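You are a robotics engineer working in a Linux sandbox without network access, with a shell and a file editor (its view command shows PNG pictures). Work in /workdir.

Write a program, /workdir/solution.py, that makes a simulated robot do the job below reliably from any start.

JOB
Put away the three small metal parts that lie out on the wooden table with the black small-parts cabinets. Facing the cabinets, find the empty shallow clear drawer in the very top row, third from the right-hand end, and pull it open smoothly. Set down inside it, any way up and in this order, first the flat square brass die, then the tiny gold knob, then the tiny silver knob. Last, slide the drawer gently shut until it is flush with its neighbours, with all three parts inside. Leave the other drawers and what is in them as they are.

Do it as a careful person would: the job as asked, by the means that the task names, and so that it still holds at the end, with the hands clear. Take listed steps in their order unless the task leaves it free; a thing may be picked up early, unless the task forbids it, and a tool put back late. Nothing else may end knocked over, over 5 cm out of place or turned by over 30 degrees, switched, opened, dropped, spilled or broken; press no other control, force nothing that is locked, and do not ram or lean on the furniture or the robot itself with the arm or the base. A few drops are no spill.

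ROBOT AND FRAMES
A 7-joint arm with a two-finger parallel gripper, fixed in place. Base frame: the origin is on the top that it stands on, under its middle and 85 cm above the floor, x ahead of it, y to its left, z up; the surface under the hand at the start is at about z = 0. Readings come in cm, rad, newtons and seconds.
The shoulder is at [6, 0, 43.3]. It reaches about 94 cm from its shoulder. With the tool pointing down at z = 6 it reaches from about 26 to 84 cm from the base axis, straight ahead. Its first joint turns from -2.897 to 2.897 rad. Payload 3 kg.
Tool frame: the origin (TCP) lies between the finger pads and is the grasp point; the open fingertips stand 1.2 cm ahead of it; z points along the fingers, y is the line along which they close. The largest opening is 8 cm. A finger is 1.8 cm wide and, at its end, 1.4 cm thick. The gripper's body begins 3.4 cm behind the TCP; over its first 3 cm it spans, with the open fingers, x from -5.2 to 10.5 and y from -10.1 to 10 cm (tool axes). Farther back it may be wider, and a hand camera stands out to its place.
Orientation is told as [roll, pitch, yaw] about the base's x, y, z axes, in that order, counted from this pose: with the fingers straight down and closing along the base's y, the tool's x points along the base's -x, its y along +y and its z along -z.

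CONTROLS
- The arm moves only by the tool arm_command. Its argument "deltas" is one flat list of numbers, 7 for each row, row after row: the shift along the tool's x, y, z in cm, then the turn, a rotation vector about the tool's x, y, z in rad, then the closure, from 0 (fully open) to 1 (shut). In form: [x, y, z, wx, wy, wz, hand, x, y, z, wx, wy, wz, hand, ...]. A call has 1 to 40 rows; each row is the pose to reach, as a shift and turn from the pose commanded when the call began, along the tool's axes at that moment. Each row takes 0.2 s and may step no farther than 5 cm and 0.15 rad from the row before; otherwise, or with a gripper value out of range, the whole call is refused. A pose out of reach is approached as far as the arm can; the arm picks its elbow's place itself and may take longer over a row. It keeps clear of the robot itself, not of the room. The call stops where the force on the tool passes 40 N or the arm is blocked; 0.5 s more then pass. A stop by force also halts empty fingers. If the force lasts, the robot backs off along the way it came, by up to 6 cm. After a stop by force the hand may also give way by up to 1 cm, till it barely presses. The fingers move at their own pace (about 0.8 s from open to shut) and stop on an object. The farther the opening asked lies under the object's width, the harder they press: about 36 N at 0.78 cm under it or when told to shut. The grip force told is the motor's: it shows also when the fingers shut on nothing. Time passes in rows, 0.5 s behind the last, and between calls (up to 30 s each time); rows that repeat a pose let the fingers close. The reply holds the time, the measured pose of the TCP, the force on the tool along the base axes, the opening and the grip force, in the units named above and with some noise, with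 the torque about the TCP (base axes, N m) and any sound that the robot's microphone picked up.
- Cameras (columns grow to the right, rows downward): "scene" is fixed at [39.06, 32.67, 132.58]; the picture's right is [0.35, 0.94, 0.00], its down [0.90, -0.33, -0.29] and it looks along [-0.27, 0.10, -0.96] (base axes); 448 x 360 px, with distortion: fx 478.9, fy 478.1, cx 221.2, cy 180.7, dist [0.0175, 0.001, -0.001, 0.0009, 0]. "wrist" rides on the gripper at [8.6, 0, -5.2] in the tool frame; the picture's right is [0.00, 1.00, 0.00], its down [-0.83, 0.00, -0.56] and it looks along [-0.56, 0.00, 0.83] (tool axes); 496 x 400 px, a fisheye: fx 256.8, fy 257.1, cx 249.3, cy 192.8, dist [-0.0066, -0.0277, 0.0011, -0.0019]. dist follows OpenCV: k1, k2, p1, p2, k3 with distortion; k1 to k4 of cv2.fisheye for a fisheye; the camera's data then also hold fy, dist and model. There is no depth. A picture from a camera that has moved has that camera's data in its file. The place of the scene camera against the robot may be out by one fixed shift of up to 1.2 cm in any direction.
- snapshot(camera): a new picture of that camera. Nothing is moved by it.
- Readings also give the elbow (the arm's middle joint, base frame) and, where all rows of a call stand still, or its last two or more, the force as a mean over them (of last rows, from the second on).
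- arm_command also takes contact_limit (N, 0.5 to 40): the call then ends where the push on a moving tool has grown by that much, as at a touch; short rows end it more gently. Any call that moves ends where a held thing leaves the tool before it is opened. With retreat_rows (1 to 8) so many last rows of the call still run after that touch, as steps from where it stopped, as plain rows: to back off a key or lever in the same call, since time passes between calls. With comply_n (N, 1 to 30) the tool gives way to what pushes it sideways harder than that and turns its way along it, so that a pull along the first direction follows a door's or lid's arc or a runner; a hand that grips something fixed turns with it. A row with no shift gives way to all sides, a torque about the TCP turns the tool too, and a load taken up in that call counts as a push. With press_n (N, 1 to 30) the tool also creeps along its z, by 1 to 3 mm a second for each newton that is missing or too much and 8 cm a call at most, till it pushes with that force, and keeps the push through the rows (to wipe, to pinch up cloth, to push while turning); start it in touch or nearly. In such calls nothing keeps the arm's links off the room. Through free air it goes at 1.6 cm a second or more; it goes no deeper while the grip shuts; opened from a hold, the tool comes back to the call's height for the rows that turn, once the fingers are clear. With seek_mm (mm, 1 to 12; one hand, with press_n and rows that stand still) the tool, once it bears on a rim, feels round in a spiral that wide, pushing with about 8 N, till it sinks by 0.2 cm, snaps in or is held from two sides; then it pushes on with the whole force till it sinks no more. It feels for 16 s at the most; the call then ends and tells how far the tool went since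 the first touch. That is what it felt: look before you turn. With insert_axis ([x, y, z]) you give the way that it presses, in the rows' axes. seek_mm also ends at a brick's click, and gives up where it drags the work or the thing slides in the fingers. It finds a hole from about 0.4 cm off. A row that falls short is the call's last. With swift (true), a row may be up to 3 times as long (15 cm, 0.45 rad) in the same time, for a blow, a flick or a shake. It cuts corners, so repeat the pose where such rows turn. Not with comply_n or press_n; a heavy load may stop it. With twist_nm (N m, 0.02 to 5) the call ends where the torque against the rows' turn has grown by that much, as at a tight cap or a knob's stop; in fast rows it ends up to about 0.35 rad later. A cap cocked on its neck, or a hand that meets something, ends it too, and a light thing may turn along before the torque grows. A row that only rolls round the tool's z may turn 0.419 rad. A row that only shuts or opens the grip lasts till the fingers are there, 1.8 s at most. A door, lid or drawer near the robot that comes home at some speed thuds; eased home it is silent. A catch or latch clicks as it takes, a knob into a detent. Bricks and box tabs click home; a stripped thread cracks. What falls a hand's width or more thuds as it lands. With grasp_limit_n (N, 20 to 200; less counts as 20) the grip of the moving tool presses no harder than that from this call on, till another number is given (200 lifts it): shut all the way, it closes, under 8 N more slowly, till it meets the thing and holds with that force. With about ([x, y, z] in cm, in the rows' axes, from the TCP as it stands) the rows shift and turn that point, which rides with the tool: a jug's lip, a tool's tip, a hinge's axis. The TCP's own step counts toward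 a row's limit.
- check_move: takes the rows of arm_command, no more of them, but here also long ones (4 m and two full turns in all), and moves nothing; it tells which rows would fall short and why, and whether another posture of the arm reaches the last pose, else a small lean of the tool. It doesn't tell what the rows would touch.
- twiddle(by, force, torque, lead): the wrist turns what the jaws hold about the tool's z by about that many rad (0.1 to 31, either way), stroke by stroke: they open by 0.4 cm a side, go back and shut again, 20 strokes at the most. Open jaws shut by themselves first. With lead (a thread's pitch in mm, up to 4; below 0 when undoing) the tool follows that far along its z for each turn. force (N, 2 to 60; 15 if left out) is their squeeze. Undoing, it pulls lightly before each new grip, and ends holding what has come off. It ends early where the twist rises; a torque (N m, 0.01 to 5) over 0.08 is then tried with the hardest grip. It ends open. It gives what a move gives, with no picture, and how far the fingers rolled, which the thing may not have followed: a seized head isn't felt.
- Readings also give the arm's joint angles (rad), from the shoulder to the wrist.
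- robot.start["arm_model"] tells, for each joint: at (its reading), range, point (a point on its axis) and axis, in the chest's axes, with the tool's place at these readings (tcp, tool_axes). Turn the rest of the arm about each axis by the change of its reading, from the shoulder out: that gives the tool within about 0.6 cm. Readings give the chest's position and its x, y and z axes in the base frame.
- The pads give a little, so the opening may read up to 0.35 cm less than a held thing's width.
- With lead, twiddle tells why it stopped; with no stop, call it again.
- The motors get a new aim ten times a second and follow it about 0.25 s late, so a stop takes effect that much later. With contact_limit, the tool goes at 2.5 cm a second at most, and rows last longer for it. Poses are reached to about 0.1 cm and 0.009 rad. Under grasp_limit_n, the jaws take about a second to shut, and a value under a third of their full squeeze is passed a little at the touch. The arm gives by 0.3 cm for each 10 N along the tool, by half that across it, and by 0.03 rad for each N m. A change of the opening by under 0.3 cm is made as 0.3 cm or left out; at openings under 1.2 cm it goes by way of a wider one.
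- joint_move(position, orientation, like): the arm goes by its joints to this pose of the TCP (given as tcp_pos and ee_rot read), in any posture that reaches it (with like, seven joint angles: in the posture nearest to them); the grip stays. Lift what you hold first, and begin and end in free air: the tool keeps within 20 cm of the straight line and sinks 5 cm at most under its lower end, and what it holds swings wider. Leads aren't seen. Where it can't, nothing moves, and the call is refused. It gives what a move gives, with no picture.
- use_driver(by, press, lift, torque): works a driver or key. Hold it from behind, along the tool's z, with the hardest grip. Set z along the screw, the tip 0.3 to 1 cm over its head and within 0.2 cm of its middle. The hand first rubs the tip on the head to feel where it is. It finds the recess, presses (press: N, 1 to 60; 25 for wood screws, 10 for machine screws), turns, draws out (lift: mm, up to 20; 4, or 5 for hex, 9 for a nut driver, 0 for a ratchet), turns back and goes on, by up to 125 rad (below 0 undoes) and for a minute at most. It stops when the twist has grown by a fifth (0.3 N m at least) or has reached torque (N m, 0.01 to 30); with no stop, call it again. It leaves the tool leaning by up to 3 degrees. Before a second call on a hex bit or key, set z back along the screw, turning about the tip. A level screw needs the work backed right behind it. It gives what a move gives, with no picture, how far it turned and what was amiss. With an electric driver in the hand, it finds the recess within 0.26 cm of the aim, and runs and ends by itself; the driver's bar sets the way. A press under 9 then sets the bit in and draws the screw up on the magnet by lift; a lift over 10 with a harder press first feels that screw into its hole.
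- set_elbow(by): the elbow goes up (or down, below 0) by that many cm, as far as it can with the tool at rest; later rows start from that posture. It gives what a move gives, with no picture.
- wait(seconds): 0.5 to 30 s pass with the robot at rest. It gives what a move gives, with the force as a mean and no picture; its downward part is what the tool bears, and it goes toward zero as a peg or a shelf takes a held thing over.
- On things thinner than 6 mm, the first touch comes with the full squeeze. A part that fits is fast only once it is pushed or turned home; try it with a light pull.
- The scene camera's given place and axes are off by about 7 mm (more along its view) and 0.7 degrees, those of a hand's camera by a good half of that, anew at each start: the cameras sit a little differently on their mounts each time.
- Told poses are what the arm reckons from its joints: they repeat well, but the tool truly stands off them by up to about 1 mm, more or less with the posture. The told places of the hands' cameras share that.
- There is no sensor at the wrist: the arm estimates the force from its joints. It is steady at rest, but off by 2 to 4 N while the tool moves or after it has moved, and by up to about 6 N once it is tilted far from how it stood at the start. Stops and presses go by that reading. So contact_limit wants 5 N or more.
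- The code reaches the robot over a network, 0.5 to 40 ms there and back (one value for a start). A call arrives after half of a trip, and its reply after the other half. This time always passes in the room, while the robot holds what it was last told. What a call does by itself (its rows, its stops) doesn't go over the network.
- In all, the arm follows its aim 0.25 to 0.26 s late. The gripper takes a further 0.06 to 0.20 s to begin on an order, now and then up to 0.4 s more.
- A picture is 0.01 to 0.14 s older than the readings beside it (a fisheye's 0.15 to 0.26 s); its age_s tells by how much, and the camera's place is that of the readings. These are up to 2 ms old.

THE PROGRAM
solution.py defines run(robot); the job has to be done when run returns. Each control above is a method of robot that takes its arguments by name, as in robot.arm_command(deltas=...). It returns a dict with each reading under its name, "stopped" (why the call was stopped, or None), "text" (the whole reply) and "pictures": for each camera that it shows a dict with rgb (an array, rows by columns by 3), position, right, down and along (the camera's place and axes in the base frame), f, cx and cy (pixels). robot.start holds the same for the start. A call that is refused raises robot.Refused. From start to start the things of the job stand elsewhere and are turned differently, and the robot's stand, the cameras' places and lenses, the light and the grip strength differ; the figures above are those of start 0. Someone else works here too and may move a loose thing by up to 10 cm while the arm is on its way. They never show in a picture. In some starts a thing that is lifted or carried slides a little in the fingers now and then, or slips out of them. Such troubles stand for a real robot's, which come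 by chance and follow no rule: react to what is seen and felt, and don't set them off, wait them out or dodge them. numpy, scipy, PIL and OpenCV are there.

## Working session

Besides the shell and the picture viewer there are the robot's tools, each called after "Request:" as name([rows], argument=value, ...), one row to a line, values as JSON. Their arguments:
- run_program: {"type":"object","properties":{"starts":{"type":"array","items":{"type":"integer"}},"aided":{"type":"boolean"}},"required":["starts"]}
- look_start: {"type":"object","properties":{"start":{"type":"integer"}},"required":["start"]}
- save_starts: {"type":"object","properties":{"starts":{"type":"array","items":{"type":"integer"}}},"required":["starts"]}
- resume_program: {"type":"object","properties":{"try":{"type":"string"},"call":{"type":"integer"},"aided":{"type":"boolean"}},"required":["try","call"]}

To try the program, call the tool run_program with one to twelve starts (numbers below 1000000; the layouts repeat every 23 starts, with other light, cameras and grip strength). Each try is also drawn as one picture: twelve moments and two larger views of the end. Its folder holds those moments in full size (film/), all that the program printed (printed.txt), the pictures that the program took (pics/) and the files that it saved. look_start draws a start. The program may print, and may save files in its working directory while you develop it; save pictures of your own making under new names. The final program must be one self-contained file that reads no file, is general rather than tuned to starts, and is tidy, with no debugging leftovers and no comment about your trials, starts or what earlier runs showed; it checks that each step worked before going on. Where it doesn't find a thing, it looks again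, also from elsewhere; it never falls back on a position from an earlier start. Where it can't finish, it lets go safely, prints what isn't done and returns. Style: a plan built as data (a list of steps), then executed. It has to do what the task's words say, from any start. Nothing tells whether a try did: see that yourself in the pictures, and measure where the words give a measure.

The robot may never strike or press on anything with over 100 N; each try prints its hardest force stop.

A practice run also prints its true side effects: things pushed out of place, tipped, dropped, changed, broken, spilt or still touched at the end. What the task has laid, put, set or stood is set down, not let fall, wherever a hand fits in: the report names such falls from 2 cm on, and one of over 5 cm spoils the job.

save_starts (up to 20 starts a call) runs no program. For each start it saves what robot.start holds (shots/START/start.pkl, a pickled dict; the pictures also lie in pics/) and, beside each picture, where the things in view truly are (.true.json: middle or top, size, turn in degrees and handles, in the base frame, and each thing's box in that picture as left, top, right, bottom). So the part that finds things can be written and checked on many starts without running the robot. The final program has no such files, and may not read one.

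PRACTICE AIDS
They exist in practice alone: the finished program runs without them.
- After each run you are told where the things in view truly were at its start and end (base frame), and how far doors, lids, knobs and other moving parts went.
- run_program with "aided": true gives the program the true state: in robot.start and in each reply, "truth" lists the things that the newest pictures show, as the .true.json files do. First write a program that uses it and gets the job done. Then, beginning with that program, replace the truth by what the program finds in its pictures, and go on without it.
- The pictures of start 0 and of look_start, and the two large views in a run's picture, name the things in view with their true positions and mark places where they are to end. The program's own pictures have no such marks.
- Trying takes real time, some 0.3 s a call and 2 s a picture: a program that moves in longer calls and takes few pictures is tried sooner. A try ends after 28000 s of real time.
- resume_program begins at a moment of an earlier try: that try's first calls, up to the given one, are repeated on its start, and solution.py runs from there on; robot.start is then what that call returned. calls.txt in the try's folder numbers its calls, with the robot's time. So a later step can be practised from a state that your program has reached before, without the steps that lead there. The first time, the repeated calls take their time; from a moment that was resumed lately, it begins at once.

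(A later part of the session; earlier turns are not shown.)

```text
truly, parts that move: third top second small parts cabinet drawer slides from 0 (shut) to 125 (open) mm: 0 at the start, 0 to 123 on the way, -0 at the end; third top third small parts cabinet drawer slides from 0 (shut) to 125 (open) mm: 0 at the start, 0 to 0 on the way, 0 at the end; third top left small parts cabinet drawer slides from 0 (shut) to 125 (open) mm: 0 at the start, 0 to 0 on the way, 0 at the end; third top right small parts cabinet drawer slides from 0 (shut) to 125 (open) mm: 0 at the start, 0 to 0 on the way, 0 at the end; third second second small parts cabinet drawer slides from 0 (shut) to 125 (open) mm: 0 at the start, 0 to 0 on the way, 0 at the end; third second third small parts cabinet drawer slides from 0 (shut) to 125 (open) mm: 0 at the start, 0 to 0 on the way, 0 at the end; third second left small parts cabinet drawer slides from 0 (shut) to 125 (open) mm: 0 at the start, 0 to 0 on the way, 0 at the end; third second right small parts cabinet drawer slides from 0 (shut) to 125 (open) mm: 0 at the start, 0 to 0 on the way, 0 at the end
The three parts are in the drawer, and it is shut.

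start 693: the program ran to its end; ended at 227 s after 121 calls; force stops 0; side effects: none; picture: runs/055_start693/film.png
truly, at the start (base frame, cm): third top second small parts cabinet drawer middle [40.2, 39.5, 54.9], slid to 0.0 (shut 0.0, open 12.5); brass die middle [38.2, -3.5, 0.6], turned 38.0 degrees; lid knob middle [29.4, -6.2, 1.1], turned 80.0 degrees; lid knob middle [25.9, 8.9, 1.1], turned -74.0 degrees; third top third small parts cabinet drawer middle [49.9, 39.5, 54.9], slid to 0.0 (shut 0.0, open 12.5); third top left small parts cabinet drawer middle [30.5, 39.5, 54.9], slid to 0.0 (shut 0.0, open 12.5); third second second small parts cabinet drawer middle [40.2, 39.5, 47.6], slid to 0.0 (shut 0.0, open 12.5); third top right small parts cabinet drawer middle [59.6, 39.5, 54.9], slid to 0.0 (shut 0.0, open 12.5); third second third small parts cabinet drawer middle [49.9, 39.5, 47.6], slid to 0.0 (shut 0.0, open 12.5); third second left small parts cabinet drawer middle [30.5, 39.5, 47.6], slid to 0.0 (shut 0.0, open 12.5); third second right small parts cabinet drawer middle [59.6, 39.5, 47.6], slid to 0.0 (shut 0.0, open 12.5); fourth top right small parts cabinet drawer middle [14.6, 39.5, 54.9], slid to 0.0 (shut 0.0, open 12.5); third third second small parts cabinet drawer middle [40.2, 39.5, 40.3], slid to 0.0 (shut 0.0, open 12.5); third third third small parts cabinet drawer middle [49.9, 39.5, 40.3], slid to 0.0 (shut 0.0, open 12.5); third third left small parts cabinet drawer middle [30.5, 39.5, 40.3], slid to 0.0 (shut 0.0, open 12.5); fourth second right small parts cabinet drawer middle [14.6, 39.5, 47.6], slid to 0.0 (shut 0.0, open 12.5)
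truly, at the end (base frame, cm): third top second small parts cabinet drawer middle [40.2, 39.5, 54.9], slid to 0.0 (shut 0.0, open 12.5); third top left small parts cabinet drawer middle [30.5, 39.5, 54.9], slid to 0.0 (shut 0.0, open 12.5); third top third small parts cabinet drawer middle [49.9, 39.5, 54.9], slid to 0.0 (shut 0.0, open 12.5); third second second small parts cabinet drawer middle [40.2, 39.5, 47.6], slid to 0.0 (shut 0.0, open 12.5); third second left small parts cabinet drawer middle [30.5, 39.5, 47.6], slid to 0.0 (shut 0.0, open 12.5); third second third small parts cabinet drawer middle [49.9, 39.5, 47.6], slid to 0.0 (shut 0.0, open 12.5); third top right small parts cabinet drawer middle [59.6, 39.5, 54.9], slid to 0.0 (shut 0.0, open 12.5); third third second small parts cabinet drawer middle [40.2, 39.5, 40.3], slid to 0.0 (shut 0.0, open 12.5); third third left small parts cabinet drawer middle [30.5, 39.5, 40.3], slid to 0.0 (shut 0.0, open 12.5); third third third small parts cabinet drawer middle [49.9, 39.5, 40.3], slid to 0.0 (shut 0.0, open 12.5); third second right small parts cabinet drawer middle [59.6, 39.5, 47.6], slid to 0.0 (shut 0.0, open 12.5); fourth top right small parts cabinet drawer middle [14.6, 39.5, 54.9], slid to 0.0 (shut 0.0, open 12.5); fourth second right small parts cabinet drawer middle [14.6, 39.5, 47.6], slid to 0.0 (shut 0.0, open 12.5); third third right small parts cabinet drawer middle [59.6, 39.5, 40.3], slid to 0.0 (shut 0.0, open 12.5); third bottom second small parts cabinet drawer middle [40.2, 39.5, 33.0], slid to 0.0 (shut 0.0, open 12.5); third bottom left small parts cabinet drawer middle [30.5, 39.5, 33.0], slid to 0.0 (shut 0.0, open 12.5)
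truly, parts that move: third top second small parts cabinet drawer slides from 0 (shut) to 125 (open) mm: 0 at the start, 0 to 123.4 on the way, 0 at the end; third top third small parts cabinet drawer slides from 0 (shut) to 125 (open) mm: 0 at the start, 0 to 0 on the way, 0 at the end; third top left small parts cabinet drawer slides from 0 (shut) to 125 (open) mm: 0 at the start, 0 to 0 on the way, 0 at the end; third second second small parts cabinet drawer slides from 0 (shut) to 125 (open) mm: 0 at the start, 0 to 0 on the way, 0 at the end; third top right small parts cabinet drawer slides from 0 (shut) to 125 (open) mm: 0 at the start, 0 to 0 on the way, 0 at the end; third second third small parts cabinet drawer slides from 0 (shut) to 125 (open) mm: 0 at the start, 0 to 0 on the way, 0 at the end; third second left small parts cabinet drawer slides from 0 (shut) to 125 (open) mm: 0 at the start, 0 to 0 on the way, 0 at the end; third second right small parts cabinet drawer slides from 0 (shut) to 125 (open) mm: 0 at the start, 0 to 0 on the way, 0 at the end
The three parts are in the drawer, and it is shut.

start 694: the program ran to its end; ended at 254 s after 148 calls; force stops 0; side effects: none; picture: runs/055_start694/film.png
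truly, at the start (base frame, cm): third top second small parts cabinet drawer middle [-6.6, 49.2, 54.9], slid to 0.0 (shut 0.0, open 12.5); brass die middle [25.9, 25.3, 0.6], turned -48.0 degrees; lid knob middle [26.3, 41.4, 1.1], turned -50.0 degrees; lid knob middle [29.7, 20.9, 1.1], turned -100.0 degrees; third top right small parts cabinet drawer middle [7.1, 63.0, 54.9], slid to 0.0 (shut 0.0, open 12.5); third top third small parts cabinet drawer middle [0.2, 56.1, 54.9], slid to 0.0 (shut 0.0, open 12.5); third second right small parts cabinet drawer middle [7.1, 63.0, 47.6], slid to 0.0 (shut 0.0, open 12.5); third second third small parts cabinet drawer middle [0.2, 56.1, 47.6], slid to 0.0 (shut 0.0, open 12.5); third second second small parts cabinet drawer middle [-6.6, 49.2, 47.6], slid to 0.0 (shut 0.0, open 12.5); third top left small parts cabinet drawer middle [-13.5, 42.4, 54.9], slid to 0.0 (shut 0.0, open 12.5); third third right small parts cabinet drawer middle [7.1, 63.0, 40.3], slid to 0.0 (shut 0.0, open 12.5); third third third small parts cabinet drawer middle [0.2, 56.1, 40.3], slid to 0.0 (shut 0.0, open 12.5); third third second small parts cabinet drawer middle [-6.6, 49.2, 40.3], slid to 0.0 (shut 0.0, open 12.5); third second left small parts cabinet drawer middle [-13.5, 42.4, 47.6], slid to 0.0 (shut 0.0, open 12.5)
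truly, at the end (base frame, cm): third top second small parts cabinet drawer middle [-6.6, 49.2, 54.9], slid to -0.0 (shut 0.0, open 12.5); third top left small parts cabinet drawer middle [-13.5, 42.4, 54.9], slid to 0.0 (shut 0.0, open 12.5); third top third small parts cabinet drawer middle [0.2, 56.1, 54.9], slid to 0.0 (shut 0.0, open 12.5); third second second small parts cabinet drawer middle [-6.6, 49.2, 47.6], slid to 0.0 (shut 0.0, open 12.5); third second left small parts cabinet drawer middle [-13.5, 42.4, 47.6], slid to 0.0 (shut 0.0, open 12.5); third second third small parts cabinet drawer middle [0.2, 56.1, 47.6], slid to 0.0 (shut 0.0, open 12.5); third top right small parts cabinet drawer middle [7.1, 63.0, 54.9], slid to 0.0 (shut 0.0, open 12.5); third third second small parts cabinet drawer middle [-6.6, 49.2, 40.3], slid to 0.0 (shut 0.0, open 12.5); third third left small parts cabinet drawer middle [-13.5, 42.4, 40.3], slid to 0.0 (shut 0.0, open 12.5); third third third small parts cabinet drawer middle [0.2, 56.1, 40.3], slid to 0.0 (shut 0.0, open 12.5); third second right small parts cabinet drawer middle [7.1, 63.0, 47.6], slid to 0.0 (shut 0.0, open 12.5); fourth top right small parts cabinet drawer middle [-24.7, 31.1, 54.9], slid to 0.0 (shut 0.0, open 12.5); third bottom second small parts cabinet drawer middle [-6.6, 49.2, 33.0], slid to 0.0 (shut 0.0, open 12.5); third third right small parts cabinet drawer middle [7.1, 63.0, 40.3], slid to 0.0 (shut 0.0, open 12.5); fourth second right small parts cabinet drawer middle [-24.7, 31.1, 47.6], slid to 0.0 (shut 0.0, open 12.5); third bottom left small parts cabinet drawer middle [-13.5, 42.4, 33.0], slid to 0.0 (shut 0.0, open 12.5)
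truly, parts that move: third top second small parts cabinet drawer slides from 0 (shut) to 125 (open) mm: 0 at the start, 0 to 123.1 on the way, -0 at the end; third top right small parts cabinet drawer slides from 0 (shut) to 125 (open) mm: 0 at the start, 0 to 0 on the way, 0 at the end; third top third small parts cabinet drawer slides from 0 (shut) to 125 (open) mm: 0 at the start, 0 to 0 on the way, 0 at the end; third second right small parts cabinet drawer slides from 0 (shut) to 125 (open) mm: 0 at the start, 0 to 0 on the way, 0 at the end; third second third small parts cabinet drawer slides from 0 (shut) to 125 (open) mm: 0 at the start, 0 to 0 on the way, 0 at the end; third second second small parts cabinet drawer slides from 0 (shut) to 125 (open) mm: 0 at the start, 0 to 0 on the way, 0 at the end; third top left small parts cabinet drawer slides from 0 (shut) to 125 (open) mm: 0 at the start, 0 to 0 on the way, 0 at the end; third third right small parts cabinet drawer slides from 0 (shut) to 125 (open) mm: 0 at the start, 0 to 0 on the way, 0 at the end
The three parts are in the drawer, and it is shut.

start 695: the program ran to its end; ended at 205 s after 115 calls; force stops 0; side effects: none; picture: runs/055_start695/film.png
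truly, at the start (base frame, cm): third top second small parts cabinet drawer middle [50.2, 39.5, 54.9], slid to 0.0 (shut 0.0, open 12.5); brass die middle [33.5, 1.0, 0.6], turned 45.0 degrees; third top second small parts cabinet drawer inside top [50.2, 39.6, 53.2], turned 0.0 degrees; lid knob middle [54.0, -6.8, 1.1], turned -155.0 degrees; lid knob middle [53.4, 2.6, 1.1], turned -31.0 degrees
truly, at the end (base frame, cm): third top second small parts cabinet drawer middle [50.2, 39.5, 54.9], slid to -0.0 (shut 0.0, open 12.5); third top left small parts cabinet drawer middle [40.5, 39.5, 54.9], slid to 0.0 (shut 0.0, open 12.5); third top third small parts cabinet drawer middle [59.9, 39.5, 54.9], slid to 0.0 (shut 0.0, open 12.5); lid knob middle [40.5, 39.6, 54.3], turned 180.0 degrees; third second second small parts cabinet drawer middle [50.2, 39.5, 47.6], slid to 0.0 (shut 0.0, open 12.5); third second left small parts cabinet drawer middle [40.5, 39.5, 47.6], slid to 0.0 (shut 0.0, open 12.5); third second third small parts cabinet drawer middle [59.9, 39.5, 47.6], slid to 0.0 (shut 0.0, open 12.5); third top right small parts cabinet drawer middle [69.6, 39.5, 54.9], slid to 0.0 (shut 0.0, open 12.5); third third second small parts cabinet drawer middle [50.2, 39.5, 40.3], slid to 0.0 (shut 0.0, open 12.5); third third left small parts cabinet drawer middle [40.5, 39.5, 40.3], slid to 0.0 (shut 0.0, open 12.5); third third third small parts cabinet drawer middle [59.9, 39.5, 40.3], slid to 0.0 (shut 0.0, open 12.5); third second right small parts cabinet drawer middle [69.6, 39.5, 47.6], slid to 0.0 (shut 0.0, open 12.5); fourth top right small parts cabinet drawer middle [24.6, 39.5, 54.9], slid to 0.0 (shut 0.0, open 12.5); steel stud middle [24.6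, 39.6, 53.8], turned 180.0 degrees; third third right small parts cabinet drawer middle [69.6, 39.5, 40.3], slid to 0.0 (shut 0.0, open 12.5); third bottom second small parts cabinet drawer middle [50.2, 39.5, 33.0], slid to 0.0 (shut 0.0, open 12.5)
truly, parts that move: third top second small parts cabinet drawer slides from 0 (shut) to 125 (open) mm: 0 at the start, 0 to 122.6 on the way, -0 at the end; third top third small parts cabinet drawer slides from 0 (shut) to 125 (open) mm: 0 at the start, 0 to 0 on the way, 0 at the end; third second second small parts cabinet drawer slides from 0 (shut) to 125 (open) mm: 0 at the start, 0 to 0 on the way, 0 at the end; third second third small parts cabinet drawer slides from 0 (shut) to 125 (open) mm: 0 at the start, 0 to 0 on the way, 0 at the end; third top left small parts cabinet drawer slides from 0 (shut) to 125 (open) mm: 0 at the start, 0 to 0 on the way, 0 at the end; third top right small parts cabinet drawer slides from 0 (shut) to 125 (open) mm: 0 at the start, 0 to 0 on the way, 0 at the end; third second left small parts cabinet drawer slides from 0 (shut) to 125 (open) mm: 0 at the start, 0 to 0 on the way, 0 at the end; third third second small parts cabinet drawer slides from 0 (shut) to 125 (open) mm: 0 at the start, 0 to 0 on the way, 0 at the end
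The three parts are in the drawer, and it is shut.

start 696: the program ran to its end; ended at 266 s after 149 calls; force stops 0; side effects: none; picture: runs/055_start696/film.png
truly, at the start (base frame, cm): third top second small parts cabinet drawer middle [30.2, 39.5, 54.9], slid to 0.0 (shut 0.0, open 12.5); brass die middle [20.9, -5.5, 0.6], turned 18.0 degrees; lid knob middle [39.7, 11.7, 1.1], turned -146.0 degrees; third top right small parts cabinet drawer middle [49.6, 39.5, 54.9], slid to 0.0 (shut 0.0, open 12.5); third top third small parts cabinet drawer middle [39.9, 39.5, 54.9], slid to 0.0 (shut 0.0, open 12.5); lid knob middle [39.9, 39.6, 54.3], turned 180.0 degrees; third second right small parts cabinet drawer middle [49.6, 39.5, 47.6], slid to 0.0 (shut 0.0, open 12.5); third second third small parts cabinet drawer middle [39.9, 39.5, 47.6], slid to 0.0 (shut 0.0, open 12.5); lid knob middle [39.9, 39.6, 47.0], turned 180.0 degrees
truly, at the end (base frame, cm): third top second small parts cabinet drawer middle [30.2, 39.5, 54.9], slid to 0.0 (shut 0.0, open 12.5); lid knob middle [30.2, 34.4, 54.3], turned -122.0 degrees; third top left small parts cabinet drawer middle [20.5, 39.5, 54.9], slid to 0.0 (shut 0.0, open 12.5); third top third small parts cabinet drawer middle [39.9, 39.5, 54.9], slid to 0.0 (shut 0.0, open 12.5); third second second small parts cabinet drawer middle [30.2, 39.5, 47.6], slid to 0.0 (shut 0.0, open 12.5); third second left small parts cabinet drawer middle [20.5, 39.5, 47.6], slid to 0.0 (shut 0.0, open 12.5); third second third small parts cabinet drawer middle [39.9, 39.5, 47.6], slid to 0.0 (shut 0.0, open 12.5); third top right small parts cabinet drawer middle [49.6, 39.5, 54.9], slid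 to 0.0 (shut 0.0, open 12.5); third third second small parts cabinet drawer middle [30.2, 39.5, 40.3], slid to 0.0 (shut 0.0, open 12.5); third third left small parts cabinet drawer middle [20.5, 39.5, 40.3], slid to 0.0 (shut 0.0, open 12.5); third third third small parts cabinet drawer middle [39.9, 39.5, 40.3], slid to 0.0 (shut 0.0, open 12.5); third second right small parts cabinet drawer middle [49.6, 39.5, 47.6], slid to 0.0 (shut 0.0, open 12.5); fourth top right small parts cabinet drawer middle [4.6, 39.5, 54.9], slid to 0.0 (shut 0.0, open 12.5); third bottom second small parts cabinet drawer middle [30.2, 39.5, 33.0], slid to 0.0 (shut 0.0, open 12.5); third third right small parts cabinet drawer middle [49.6, 39.5, 40.3], slid to 0.0 (shut 0.0, open 12.5); fourth second right small parts cabinet drawer middle [4.6, 39.5, 47.6], slid to 0.0 (shut 0.0, open 12.5)
truly, parts that move: third top second small parts cabinet drawer slides from 0 (shut) to 125 (open) mm: 0 at the start, 0 to 123.2 on the way, 0 at the end; third top right small parts cabinet drawer slides from 0 (shut) to 125 (open) mm: 0 at the start, 0 to 0 on the way, 0 at the end; third top third small parts cabinet drawer slides from 0 (shut) to 125 (open) mm: 0 at the start, 0 to 0 on the way, 0 at the end; third second right small parts cabinet drawer slides from 0 (shut) to 125 (open) mm: 0 at the start, 0 to 0 on the way, 0 at the end; third second third small parts cabinet drawer slides from 0 (shut) to 125 (open) mm: 0 at the start, 0 to 0 on the way, 0 at the end; third third third small parts cabinet drawer slides from 0 (shut) to 125 (open) mm: 0 at the start, 0 to 0 on the way, 0 at the end; third third right small parts cabinet drawer slides from 0 (shut) to 125 (open) mm: 0 at the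 start, 0 to 0 on the way, 0 at the end; third second second small parts cabinet drawer slides from 0 (shut) to 125 (open) mm: 0 at the start, 0 to 0 on the way, 0 at the end
The three parts are in the drawer, and it is shut.

start 697: the program ran to its end; ended at 400 s after 246 calls; force stops 0; side effects: none; picture: runs/055_start697/film.png
truly, at the start (base frame, cm): third top second small parts cabinet drawer middle [30.2, 39.5, 54.9], slid to 0.0 (shut 0.0, open 12.5); brass die middle [37.0, 8.9, 0.6], turned 156.0 degrees; third top second small parts cabinet drawer inside top [30.2, 39.7, 53.2], turned 0.0 degrees; lid knob middle [16.1, 4.2, 1.1], turned 61.0 degrees; third top third small parts cabinet drawer middle [39.9, 39.5, 54.9], slid to 0.0 (shut 0.0, open 12.5); lid knob middle [39.9, 39.6, 54.3], turned 180.0 degrees; third top right small parts cabinet drawer middle [49.6, 39.5, 54.9], slid to 0.0 (shut 0.0, open 12.5)
truly, at the end (base frame, cm): third top second small parts cabinet drawer middle [30.2, 39.5, 54.9], slid to -0.0 (shut 0.0, open 12.5); third top left small parts cabinet drawer middle [20.5, 39.5, 54.9], slid to 0.0 (shut 0.0, open 12.5); third top third small parts cabinet drawer middle [39.9, 39.5, 54.9], slid to 0.0 (shut 0.0, open 12.5); third second second small parts cabinet drawer middle [30.2, 39.5, 47.6], slid to 0.0 (shut 0.0, open 12.5); third second left small parts cabinet drawer middle [20.5, 39.5, 47.6], slid to 0.0 (shut 0.0, open 12.5); third second third small parts cabinet drawer middle [39.9, 39.5, 47.6], slid to 0.0 (shut 0.0, open 12.5); third top right small parts cabinet drawer middle [49.6, 39.5, 54.9], slid to 0.0 (shut 0.0, open 12.5); third third second small parts cabinet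 drawer middle [30.2, 39.5, 40.3], slid to 0.0 (shut 0.0, open 12.5); third third left small parts cabinet drawer middle [20.5, 39.5, 40.3], slid to 0.0 (shut 0.0, open 12.5); third third third small parts cabinet drawer middle [39.9, 39.5, 40.3], slid to 0.0 (shut 0.0, open 12.5); third second right small parts cabinet drawer middle [49.6, 39.5, 47.6], slid to 0.0 (shut 0.0, open 12.5); fourth top right small parts cabinet drawer middle [4.6, 39.5, 54.9], slid to 0.0 (shut 0.0, open 12.5); steel stud middle [4.6, 39.7, 53.8], turned 180.0 degrees; third third right small parts cabinet drawer middle [49.6, 39.5, 40.3], slid to 0.0 (shut 0.0, open 12.5); fourth second right small parts cabinet drawer middle [4.6, 39.5, 47.6], slid to 0.0 (shut 0.0, open 12.5); third bottom second small parts cabinet drawer middle [30.2, 39.5, 33.0], slid to 0.0 (shut 0.0, open 12.5)
truly, parts that move: third top second small parts cabinet drawer slides from 0 (shut) to 125 (open) mm: 0 at the start, 0 to 122.4 on the way, -0 at the end; third top third small parts cabinet drawer slides from 0 (shut) to 125 (open) mm: 0 at the start, 0 to 0 on the way, 0 at the end; third top right small parts cabinet drawer slides from 0 (shut) to 125 (open) mm: 0 at the start, 0 to 0 on the way, 0 at the end; third second third small parts cabinet drawer slides from 0 (shut) to 125 (open) mm: 0 at the start, 0 to 0 on the way, 0 at the end; third second right small parts cabinet drawer slides from 0 (shut) to 125 (open) mm: 0 at the start, 0 to 0 on the way, 0 at the end; third second second small parts cabinet drawer slides from 0 (shut) to 125 (open) mm: 0 at the start, 0 to 0 on the way, 0 at the end; third third third small parts cabinet drawer slides from 0 (shut) to 125 (open) mm: 0 at the start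, 0 to 0 on the way, 0 at the end; third third right small parts cabinet drawer slides from 0 (shut) to 125 (open) mm: 0 at the start, 0 to 0 on the way, 0 at the end
The three parts are in the drawer, and it is shut.

start 698: the program ran to its end; ended at 240 s after 131 calls; force stops 0; side effects: none; picture: runs/055_start698/film.png
truly, at the start (base frame, cm): third top second small parts cabinet drawer middle [0.5, 56.3, 54.9], slid to 0.0 (shut 0.0, open 12.5); brass die middle [26.4, 14.3, 0.6], turned -153.0 degrees; lid knob middle [33.2, 27.5, 1.1], turned 159.0 degrees; lid knob middle [21.8, 36.4, 1.1], turned -164.0 degrees; third top left small parts cabinet drawer middle [-6.4, 49.5, 54.9], slid to 0.0 (shut 0.0, open 12.5); third top third small parts cabinet drawer middle [7.3, 63.2, 54.9], slid to 0.0 (shut 0.0, open 12.5); fourth top right small parts cabinet drawer middle [-17.6, 38.2, 54.9], slid to 0.0 (shut 0.0, open 12.5); third second left small parts cabinet drawer middle [-6.4, 49.5, 47.6], slid to 0.0 (shut 0.0, open 12.5); third second second small parts cabinet drawer middle [0.5, 56.3, 47.6], slid to 0.0 (shut 0.0, open 12.5); third second third small parts cabinet drawer middle [7.3, 63.2, 47.6], slid to 0.0 (shut 0.0, open 12.5); third top right small parts cabinet drawer middle [14.2, 70.0, 54.9], slid to 0.0 (shut 0.0, open 12.5); fourth second right small parts cabinet drawer middle [-17.6, 38.2, 47.6], slid to 0.0 (shut 0.0, open 12.5); fourth top third small parts cabinet drawer middle [-24.5, 31.4, 54.9], slid to 0.0 (shut 0.0, open 12.5); third third left small parts cabinet drawer middle [-6.4, 49.5, 40.3], slid to 0.0 (shut 0.0, open 12.5); third third second small parts cabinet drawer middle [0.5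, 56.3, 40.3], slid to 0.0 (shut 0.0, open 12.5); third second right small parts cabinet drawer middle [14.2, 70.0, 47.6], slid to 0.0 (shut 0.0, open 12.5)
truly, at the end (base frame, cm): third top second small parts cabinet drawer middle [0.5, 56.3, 54.9], slid to -0.0 (shut 0.0, open 12.5); third top left small parts cabinet drawer middle [-6.4, 49.5, 54.9], slid to 0.0 (shut 0.0, open 12.5); third top third small parts cabinet drawer middle [7.3, 63.2, 54.9], slid to 0.0 (shut 0.0, open 12.5); third second second small parts cabinet drawer middle [0.5, 56.3, 47.6], slid to 0.0 (shut 0.0, open 12.5); third second left small parts cabinet drawer middle [-6.4, 49.5, 47.6], slid to 0.0 (shut 0.0, open 12.5); third second third small parts cabinet drawer middle [7.3, 63.2, 47.6], slid to 0.0 (shut 0.0, open 12.5); third top right small parts cabinet drawer middle [14.2, 70.0, 54.9], slid to 0.0 (shut 0.0, open 12.5); third third second small parts cabinet drawer middle [0.5, 56.3, 40.3], slid to 0.0 (shut 0.0, open 12.5); third third left small parts cabinet drawer middle [-6.4, 49.5, 40.3], slid to 0.0 (shut 0.0, open 12.5); third third third small parts cabinet drawer middle [7.3, 63.2, 40.3], slid to 0.0 (shut 0.0, open 12.5); third second right small parts cabinet drawer middle [14.2, 70.0, 47.6], slid to 0.0 (shut 0.0, open 12.5); fourth top right small parts cabinet drawer middle [-17.6, 38.2, 54.9], slid to 0.0 (shut 0.0, open 12.5); third bottom second small parts cabinet drawer middle [0.5, 56.3, 33.0], slid to 0.0 (shut 0.0, open 12.5); third third right small parts cabinet drawer middle [14.2, 70.0, 40.3], slid to 0.0 (shut 0.0, open 12.5); fourth second right small parts cabinet drawer middle [-17.6, 38.2, 47.6], slid to 0.0 (shut 0.0, open 12.5); third bottom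 left small parts cabinet drawer middle [-6.4, 49.5, 33.0], slid to 0.0 (shut 0.0, open 12.5)
truly, parts that move: third top second small parts cabinet drawer slides from 0 (shut) to 125 (open) mm: 0 at the start, 0 to 123 on the way, -0 at the end; third top left small parts cabinet drawer slides from 0 (shut) to 125 (open) mm: 0 at the start, 0 to 0 on the way, 0 at the end; third top third small parts cabinet drawer slides from 0 (shut) to 125 (open) mm: 0 at the start, 0 to 0 on the way, 0 at the end; fourth top right small parts cabinet drawer slides from 0 (shut) to 125 (open) mm: 0 at the start, 0 to 0 on the way, 0 at the end; third second left small parts cabinet drawer slides from 0 (shut) to 125 (open) mm: 0 at the start, 0 to 0 on the way, 0 at the end; third second second small parts cabinet drawer slides from 0 (shut) to 125 (open) mm: 0 at the start, 0 to 0 on the way, 0 at the end; third second third small parts cabinet drawer slides from 0 (shut) to 125 (open) mm: 0 at the start, 0 to 0 on the way, 0 at the end; third top right small parts cabinet drawer slides from 0 (shut) to 125 (open) mm: 0 at the start, 0 to 0 on the way, 0 at the end
The three parts are in the drawer, and it is shut.

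start 699: the program ran to its end; ended at 211 s after 116 calls; force stops 0; side effects: none; picture: runs/055_start699/film.png
truly, at the start (base frame, cm): third top second small parts cabinet drawer middle [7.5, 63.4, 54.9], slid to 0.0 (shut 0.0, open 12.5); brass die middle [20.9, 33.4, 0.6], turned -98.0 degrees; lid knob middle [22.2, 19.2, 1.1], turned 56.0 degrees; lid knob middle [19.9, 14.1, 1.1], turned -69.0 degrees
truly, at the end (base frame, cm): third top second small parts cabinet drawer middle [7.5, 63.4, 54.9], slid to 0.0 (shut 0.0, open 12.5); third top left small parts cabinet drawer middle [0.7, 56.5, 54.9], slid to 0.0 (shut 0.0, open 12.5); third top third small parts cabinet drawer middle [14.4, 70.2, 54.9], slid to 0.0 (shut 0.0, open 12.5); third second second small parts cabinet drawer middle [7.5, 63.4, 47.6], slid to 0.0 (shut 0.0, open 12.5); third second left small parts cabinet drawer middle [0.7, 56.5, 47.6], slid to 0.0 (shut 0.0, open 12.5); third second third small parts cabinet drawer middle [14.4, 70.2, 47.6], slid to 0.0 (shut 0.0, open 12.5); third top right small parts cabinet drawer middle [21.3, 77.1, 54.9], slid to 0.0 (shut 0.0, open 12.5); third third second small parts cabinet drawer middle [7.5, 63.4, 40.3], slid to 0.0 (shut 0.0, open 12.5); third third left small parts cabinet drawer middle [0.7, 56.5, 40.3], slid to 0.0 (shut 0.0, open 12.5); third third third small parts cabinet drawer middle [14.4, 70.2, 40.3], slid to 0.0 (shut 0.0, open 12.5); third second right small parts cabinet drawer middle [21.3, 77.1, 47.6], slid to 0.0 (shut 0.0, open 12.5); fourth top right small parts cabinet drawer middle [-10.6, 45.3, 54.9], slid to 0.0 (shut 0.0, open 12.5); third third right small parts cabinet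 drawer middle [21.3, 77.1, 40.3], slid to 0.0 (shut 0.0, open 12.5); fourth second right small parts cabinet drawer middle [-10.6, 45.3, 47.6], slid to 0.0 (shut 0.0, open 12.5); third bottom second small parts cabinet drawer middle [7.5, 63.4, 33.0], slid to 0.0 (shut 0.0, open 12.5); third bottom left small parts cabinet drawer middle [0.7, 56.5, 33.0], slid to 0.0 (shut 0.0, open 12.5)
truly, parts that move: third top second small parts cabinet drawer slides from 0 (shut) to 125 (open) mm: 0 at the start, 0 to 123.6 on the way, 0 at the end; third top third small parts cabinet drawer slides from 0 (shut) to 125 (open) mm: 0 at the start, 0 to 0 on the way, 0 at the end; third second third small parts cabinet drawer slides from 0 (shut) to 125 (open) mm: 0 at the start, 0 to 0 on the way, 0 at the end; third second second small parts cabinet drawer slides from 0 (shut) to 125 (open) mm: 0 at the start, 0 to 0 on the way, 0 at the end; third top right small parts cabinet drawer slides from 0 (shut) to 125 (open) mm: 0 at the start, 0 to 0 on the way, 0 at the end; third second right small parts cabinet drawer slides from 0 (shut) to 125 (open) mm: 0 at the start, 0 to 0 on the way, 0 at the end; third top left small parts cabinet drawer slides from 0 (shut) to 125 (open) mm: 0 at the start, 0 to 0 on the way, 0 at the end; third third third small parts cabinet drawer slides from 0 (shut) to 125 (open) mm: 0 at the start, 0 to 0 on the way, 0 at the end
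The three parts are in the drawer, and it is shut.

start 700: the program ran to its end; ended at 210 s after 117 calls; force stops 0; side effects: none; picture: runs/055_start700/film.png
truly, at the start (base frame, cm): third top second small parts cabinet drawer middle [7.5, 63.4, 54.9], slid to 0.0 (shut 0.0, open 12.5); brass die middle [52.3, 39.3, 0.6], turned -44.0 degrees; third top second small parts cabinet drawer inside top [7.4, 63.5, 53.2], turned 45.0 degrees; lid knob middle [31.7, 42.4, 1.1], turned -14.0 degrees; lid knob middle [31.6, 20.3, 1.1], turned 111.0 degrees
truly, at the end (base frame, cm): third top second small parts cabinet drawer middle [7.5, 63.4, 54.9], slid to -0.0 (shut 0.0, open 12.5); brass die middle [7.4, 63.5, 53.8], turned -137.0 degrees; third top second small parts cabinet drawer inside top [7.4, 63.5, 53.2], turned 45.0 degrees; third top left small parts cabinet drawer middle [0.7, 56.5, 54.9], slid to 0.0 (shut 0.0, open 12.5); third top third small parts cabinet drawer middle [14.4, 70.2, 54.9], slid to 0.0 (shut 0.0, open 12.5); third second second small parts cabinet drawer middle [7.5, 63.4, 47.6], slid to 0.0 (shut 0.0, open 12.5); third second left small parts cabinet drawer middle [0.7, 56.5, 47.6], slid to 0.0 (shut 0.0, open 12.5); third second third small parts cabinet drawer middle [14.4, 70.2, 47.6], slid to 0.0 (shut 0.0, open 12.5); third top right small parts cabinet drawer middle [21.2, 77.1, 54.9], slid to 0.0 (shut 0.0, open 12.5); third third second small parts cabinet drawer middle [7.5, 63.4, 40.3], slid to 0.0 (shut 0.0, open 12.5); third third left small parts cabinet drawer middle [0.7, 56.5, 40.3], slid to 0.0 (shut 0.0, open 12.5); third third third small parts cabinet drawer middle [14.4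, 70.2, 40.3], slid to 0.0 (shut 0.0, open 12.5); third second right small parts cabinet drawer middle [21.2, 77.1, 47.6], slid to 0.0 (shut 0.0, open 12.5); fourth top right small parts cabinet drawer middle [-10.6, 45.3, 54.9], slid to 0.0 (shut 0.0, open 12.5); fourth second right small parts cabinet drawer middle [-10.6, 45.3, 47.6], slid to 0.0 (shut 0.0, open 12.5); third third right small parts cabinet drawer middle [21.2, 77.1, 40.3], slid to 0.0 (shut 0.0, open 12.5)
truly, parts that move: third top second small parts cabinet drawer slides from 0 (shut) to 125 (open) mm: 0 at the start, 0 to 123.5 on the way, -0 at the end; third top third small parts cabinet drawer slides from 0 (shut) to 125 (open) mm: 0 at the start, 0 to 0 on the way, 0 at the end; third second third small parts cabinet drawer slides from 0 (shut) to 125 (open) mm: 0 at the start, 0 to 0 on the way, 0 at the end; third second second small parts cabinet drawer slides from 0 (shut) to 125 (open) mm: 0 at the start, 0 to 0 on the way, 0 at the end; third top right small parts cabinet drawer slides from 0 (shut) to 125 (open) mm: 0 at the start, 0 to 0 on the way, 0 at the end; third top left small parts cabinet drawer slides from 0 (shut) to 125 (open) mm: 0 at the start, 0 to 0 on the way, 0 at the end; third second right small parts cabinet drawer slides from 0 (shut) to 125 (open) mm: 0 at the start, 0 to 0 on the way, 0 at the end; third second left small parts cabinet drawer slides from 0 (shut) to 125 (open) mm: 0 at the start, 0 to 0 on the way, 0 at the end
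The three parts are in the drawer, and it is shut.

start 701: the program ran to its end; ended at 233 s after 130 calls; force stops 0; side effects: none; picture: runs/055_start701/film.png
truly, at the start (base frame, cm): third top second small parts cabinet drawer middle [0.5, 56.3, 54.9], slid to 0.0 (shut 0.0, open 12.5); brass die middle [29.5, 23.6, 0.6], turned 130.0 degrees; lid knob middle [35.9, 38.0, 1.1], turned -49.0 degrees; lid knob middle [19.4, 22.3, 1.1], turned -65.0 degrees; third top left small parts cabinet drawer middle [-6.4, 49.5, 54.9], slid to 0.0 (shut 0.0, open 12.5); fourth top right small parts cabinet drawer middle [-17.6, 38.2, 54.9], slid to 0.0 (shut 0.0, open 12.5); third second left small parts cabinet drawer middle [-6.4, 49.5, 47.6], slid to 0.0 (shut 0.0, open 12.5); fourth second right small parts cabinet drawer middle [-17.6, 38.2, 47.6], slid to 0.0 (shut 0.0, open 12.5); third second second small parts cabinet drawer middle [0.5, 56.3, 47.6], slid to 0.0 (shut 0.0, open 12.5); third top third small parts cabinet drawer middle [7.3, 63.2, 54.9], slid to 0.0 (shut 0.0, open 12.5); third third left small parts cabinet drawer middle [-6.4, 49.5, 40.3], slid to 0.0 (shut 0.0, open 12.5); fourth third right small parts cabinet drawer middle [-17.6, 38.2, 40.3], slid to 0.0 (shut 0.0, open 12.5); third second third small parts cabinet drawer middle [7.3, 63.2, 47.6], slid to 0.0 (shut 0.0, open 12.5); third third second small parts cabinet drawer middle [0.5, 56.3, 40.3], slid to 0.0 (shut 0.0, open 12.5); third top right small parts cabinet drawer middle [14.2, 70.0, 54.9], slid to 0.0 (shut 0.0, open 12.5); third bottom left small parts cabinet drawer middle [-6.4, 49.5, 33.0], slid to 0.0 (shut 0.0, open 12.5)
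truly, at the end (base frame, cm): third top second small parts cabinet drawer middle [0.5, 56.3, 54.9], slid to 0.0 (shut 0.0, open 12.5); lid knob middle [4.1, 52.3, 54.3], turned 23.0 degrees; third top left small parts cabinet drawer middle [-6.4, 49.5, 54.9], slid to 0.0 (shut 0.0, open 12.5); third top third small parts cabinet drawer middle [7.3, 63.2, 54.9], slid to 0.0 (shut 0.0, open 12.5); third second second small parts cabinet drawer middle [0.5, 56.3, 47.6], slid to 0.0 (shut 0.0, open 12.5); third second left small parts cabinet drawer middle [-6.4, 49.5, 47.6], slid to 0.0 (shut 0.0, open 12.5); third second third small parts cabinet drawer middle [7.3, 63.2, 47.6], slid to 0.0 (shut 0.0, open 12.5); third top right small parts cabinet drawer middle [14.2, 70.0, 54.9], slid to 0.0 (shut 0.0, open 12.5); third third second small parts cabinet drawer middle [0.5, 56.3, 40.3], slid to 0.0 (shut 0.0, open 12.5); third third left small parts cabinet drawer middle [-6.4, 49.5, 40.3], slid to 0.0 (shut 0.0, open 12.5); third third third small parts cabinet drawer middle [7.3, 63.2, 40.3], slid to 0.0 (shut 0.0, open 12.5); third second right small parts cabinet drawer middle [14.2, 70.0, 47.6], slid to 0.0 (shut 0.0, open 12.5); fourth top right small parts cabinet drawer middle [-17.6, 38.2, 54.9], slid to 0.0 (shut 0.0, open 12.5); third third right small parts cabinet drawer middle [14.2, 70.0, 40.3], slid to 0.0 (shut 0.0, open 12.5); third bottom second small parts cabinet drawer middle [0.5, 56.3, 33.0], slid to 0.0 (shut 0.0, open 12.5); fourth second right small parts cabinet drawer middle [-17.6, 38.2, 47.6], slid to 0.0 (shut 0.0, open 12.5)
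truly, parts that move: third top second small parts cabinet drawer slides from 0 (shut) to 125 (open) mm: 0 at the start, 0 to 121.9 on the way, 0 at the end; third top left small parts cabinet drawer slides from 0 (shut) to 125 (open) mm: 0 at the start, 0 to 0 on the way, 0 at the end; fourth top right small parts cabinet drawer slides from 0 (shut) to 125 (open) mm: 0 at the start, 0 to 0 on the way, 0 at the end; third second left small parts cabinet drawer slides from 0 (shut) to 125 (open) mm: 0 at the start, 0 to 0 on the way, 0 at the end; fourth second right small parts cabinet drawer slides from 0 (shut) to 125 (open) mm: 0 at the start, 0 to 0 on the way, 0 at the end; third second second small parts cabinet drawer slides from 0 (shut) to 125 (open) mm: 0 at the start, 0 to 0 on the way, 0 at the end; third top third small parts cabinet drawer slides from 0 (shut) to 125 (open) mm: 0 at the start, 0 to 0 on the way, 0 at the end; third third left small parts cabinet drawer slides from 0 (shut) to 125 (open) mm: 0 at the start, 0 to 0 on the way, 0 at the end
The three parts are in the drawer, and it is shut.
```

```bash
cd /workdir && ls runs/055_start690 runs/055_start690/pics | head -50 | tr '\n' ' '; cat > dev/lastpics.py <<'E'
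import sys,glob,json,cv2,numpy as np
L=[]
for d in sorted(glob.glob('/workdir/runs/%s_*'%sys.argv[1])):
    f=sorted(glob.glob(d+'/pics/*wrist*.png')+glob.glob(d+'/pics/*wrist*.jpg'))[-1]
    im=cv2.imread(f)[60:300,130:370]; im=cv2.resize(im,None,fx=1.5,fy=1.5,interpolation=cv2.INTER_CUBIC)
    cv2.putText(im,d.split('start')[1],(5,22),0,0.7,(0,255,255),2); L.append(im)
while len(L)%4: L.append(L[0]*0)
cv2.imwrite('/tmp/s.png',np.vstack([np.hstack(L[i:i+4]) for i in range(0,len(L),4)]))
E
python3 dev/lastpics.py 055; head -3 runs/055_start694/calls.txt | cut -c1-200; grep -c "left the tool" runs/055_*/calls.txt
```

```text
runs/055_start690: calls.txt film film.png pics printed.txt solution.py  runs/055_start690/pics: 000_scene.json 000_scene.png 000_wrist.json 000_wrist.png 006_wrist.json 006_wrist.png 011_wrist.json 011_wrist.png 015_wrist.json 015_wrist.png 020_wrist.json 020_wrist.png 027_wrist.json 027_wrist.png 045_wrist.json 045_wrist.png 052_wrist.json 052_wrist.png 074_wrist.json 074_wrist.png 083_wrist.json 083_wrist.png 102_wrist.json 102_wrist.png 109_wrist.json 109_wrist.png 134_wrist.json 134_wrist.png 1 2.6 s arm_command
2 4.2 s joint_move
3 5.8 s joint_move
runs/055_start690/calls.txt:0
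runs/055_start691/calls.txt:0
runs/055_start692/calls.txt:0
runs/055_start693/calls.txt:0
runs/055_start694/calls.txt:0
runs/055_start695/calls.txt:0
runs/055_start696/calls.txt:0
runs/055_start697/calls.txt:0
runs/055_start698/calls.txt:0
runs/055_start699/calls.txt:0
runs/055_start700/calls.txt:0
runs/055_start701/calls.txt:0
```

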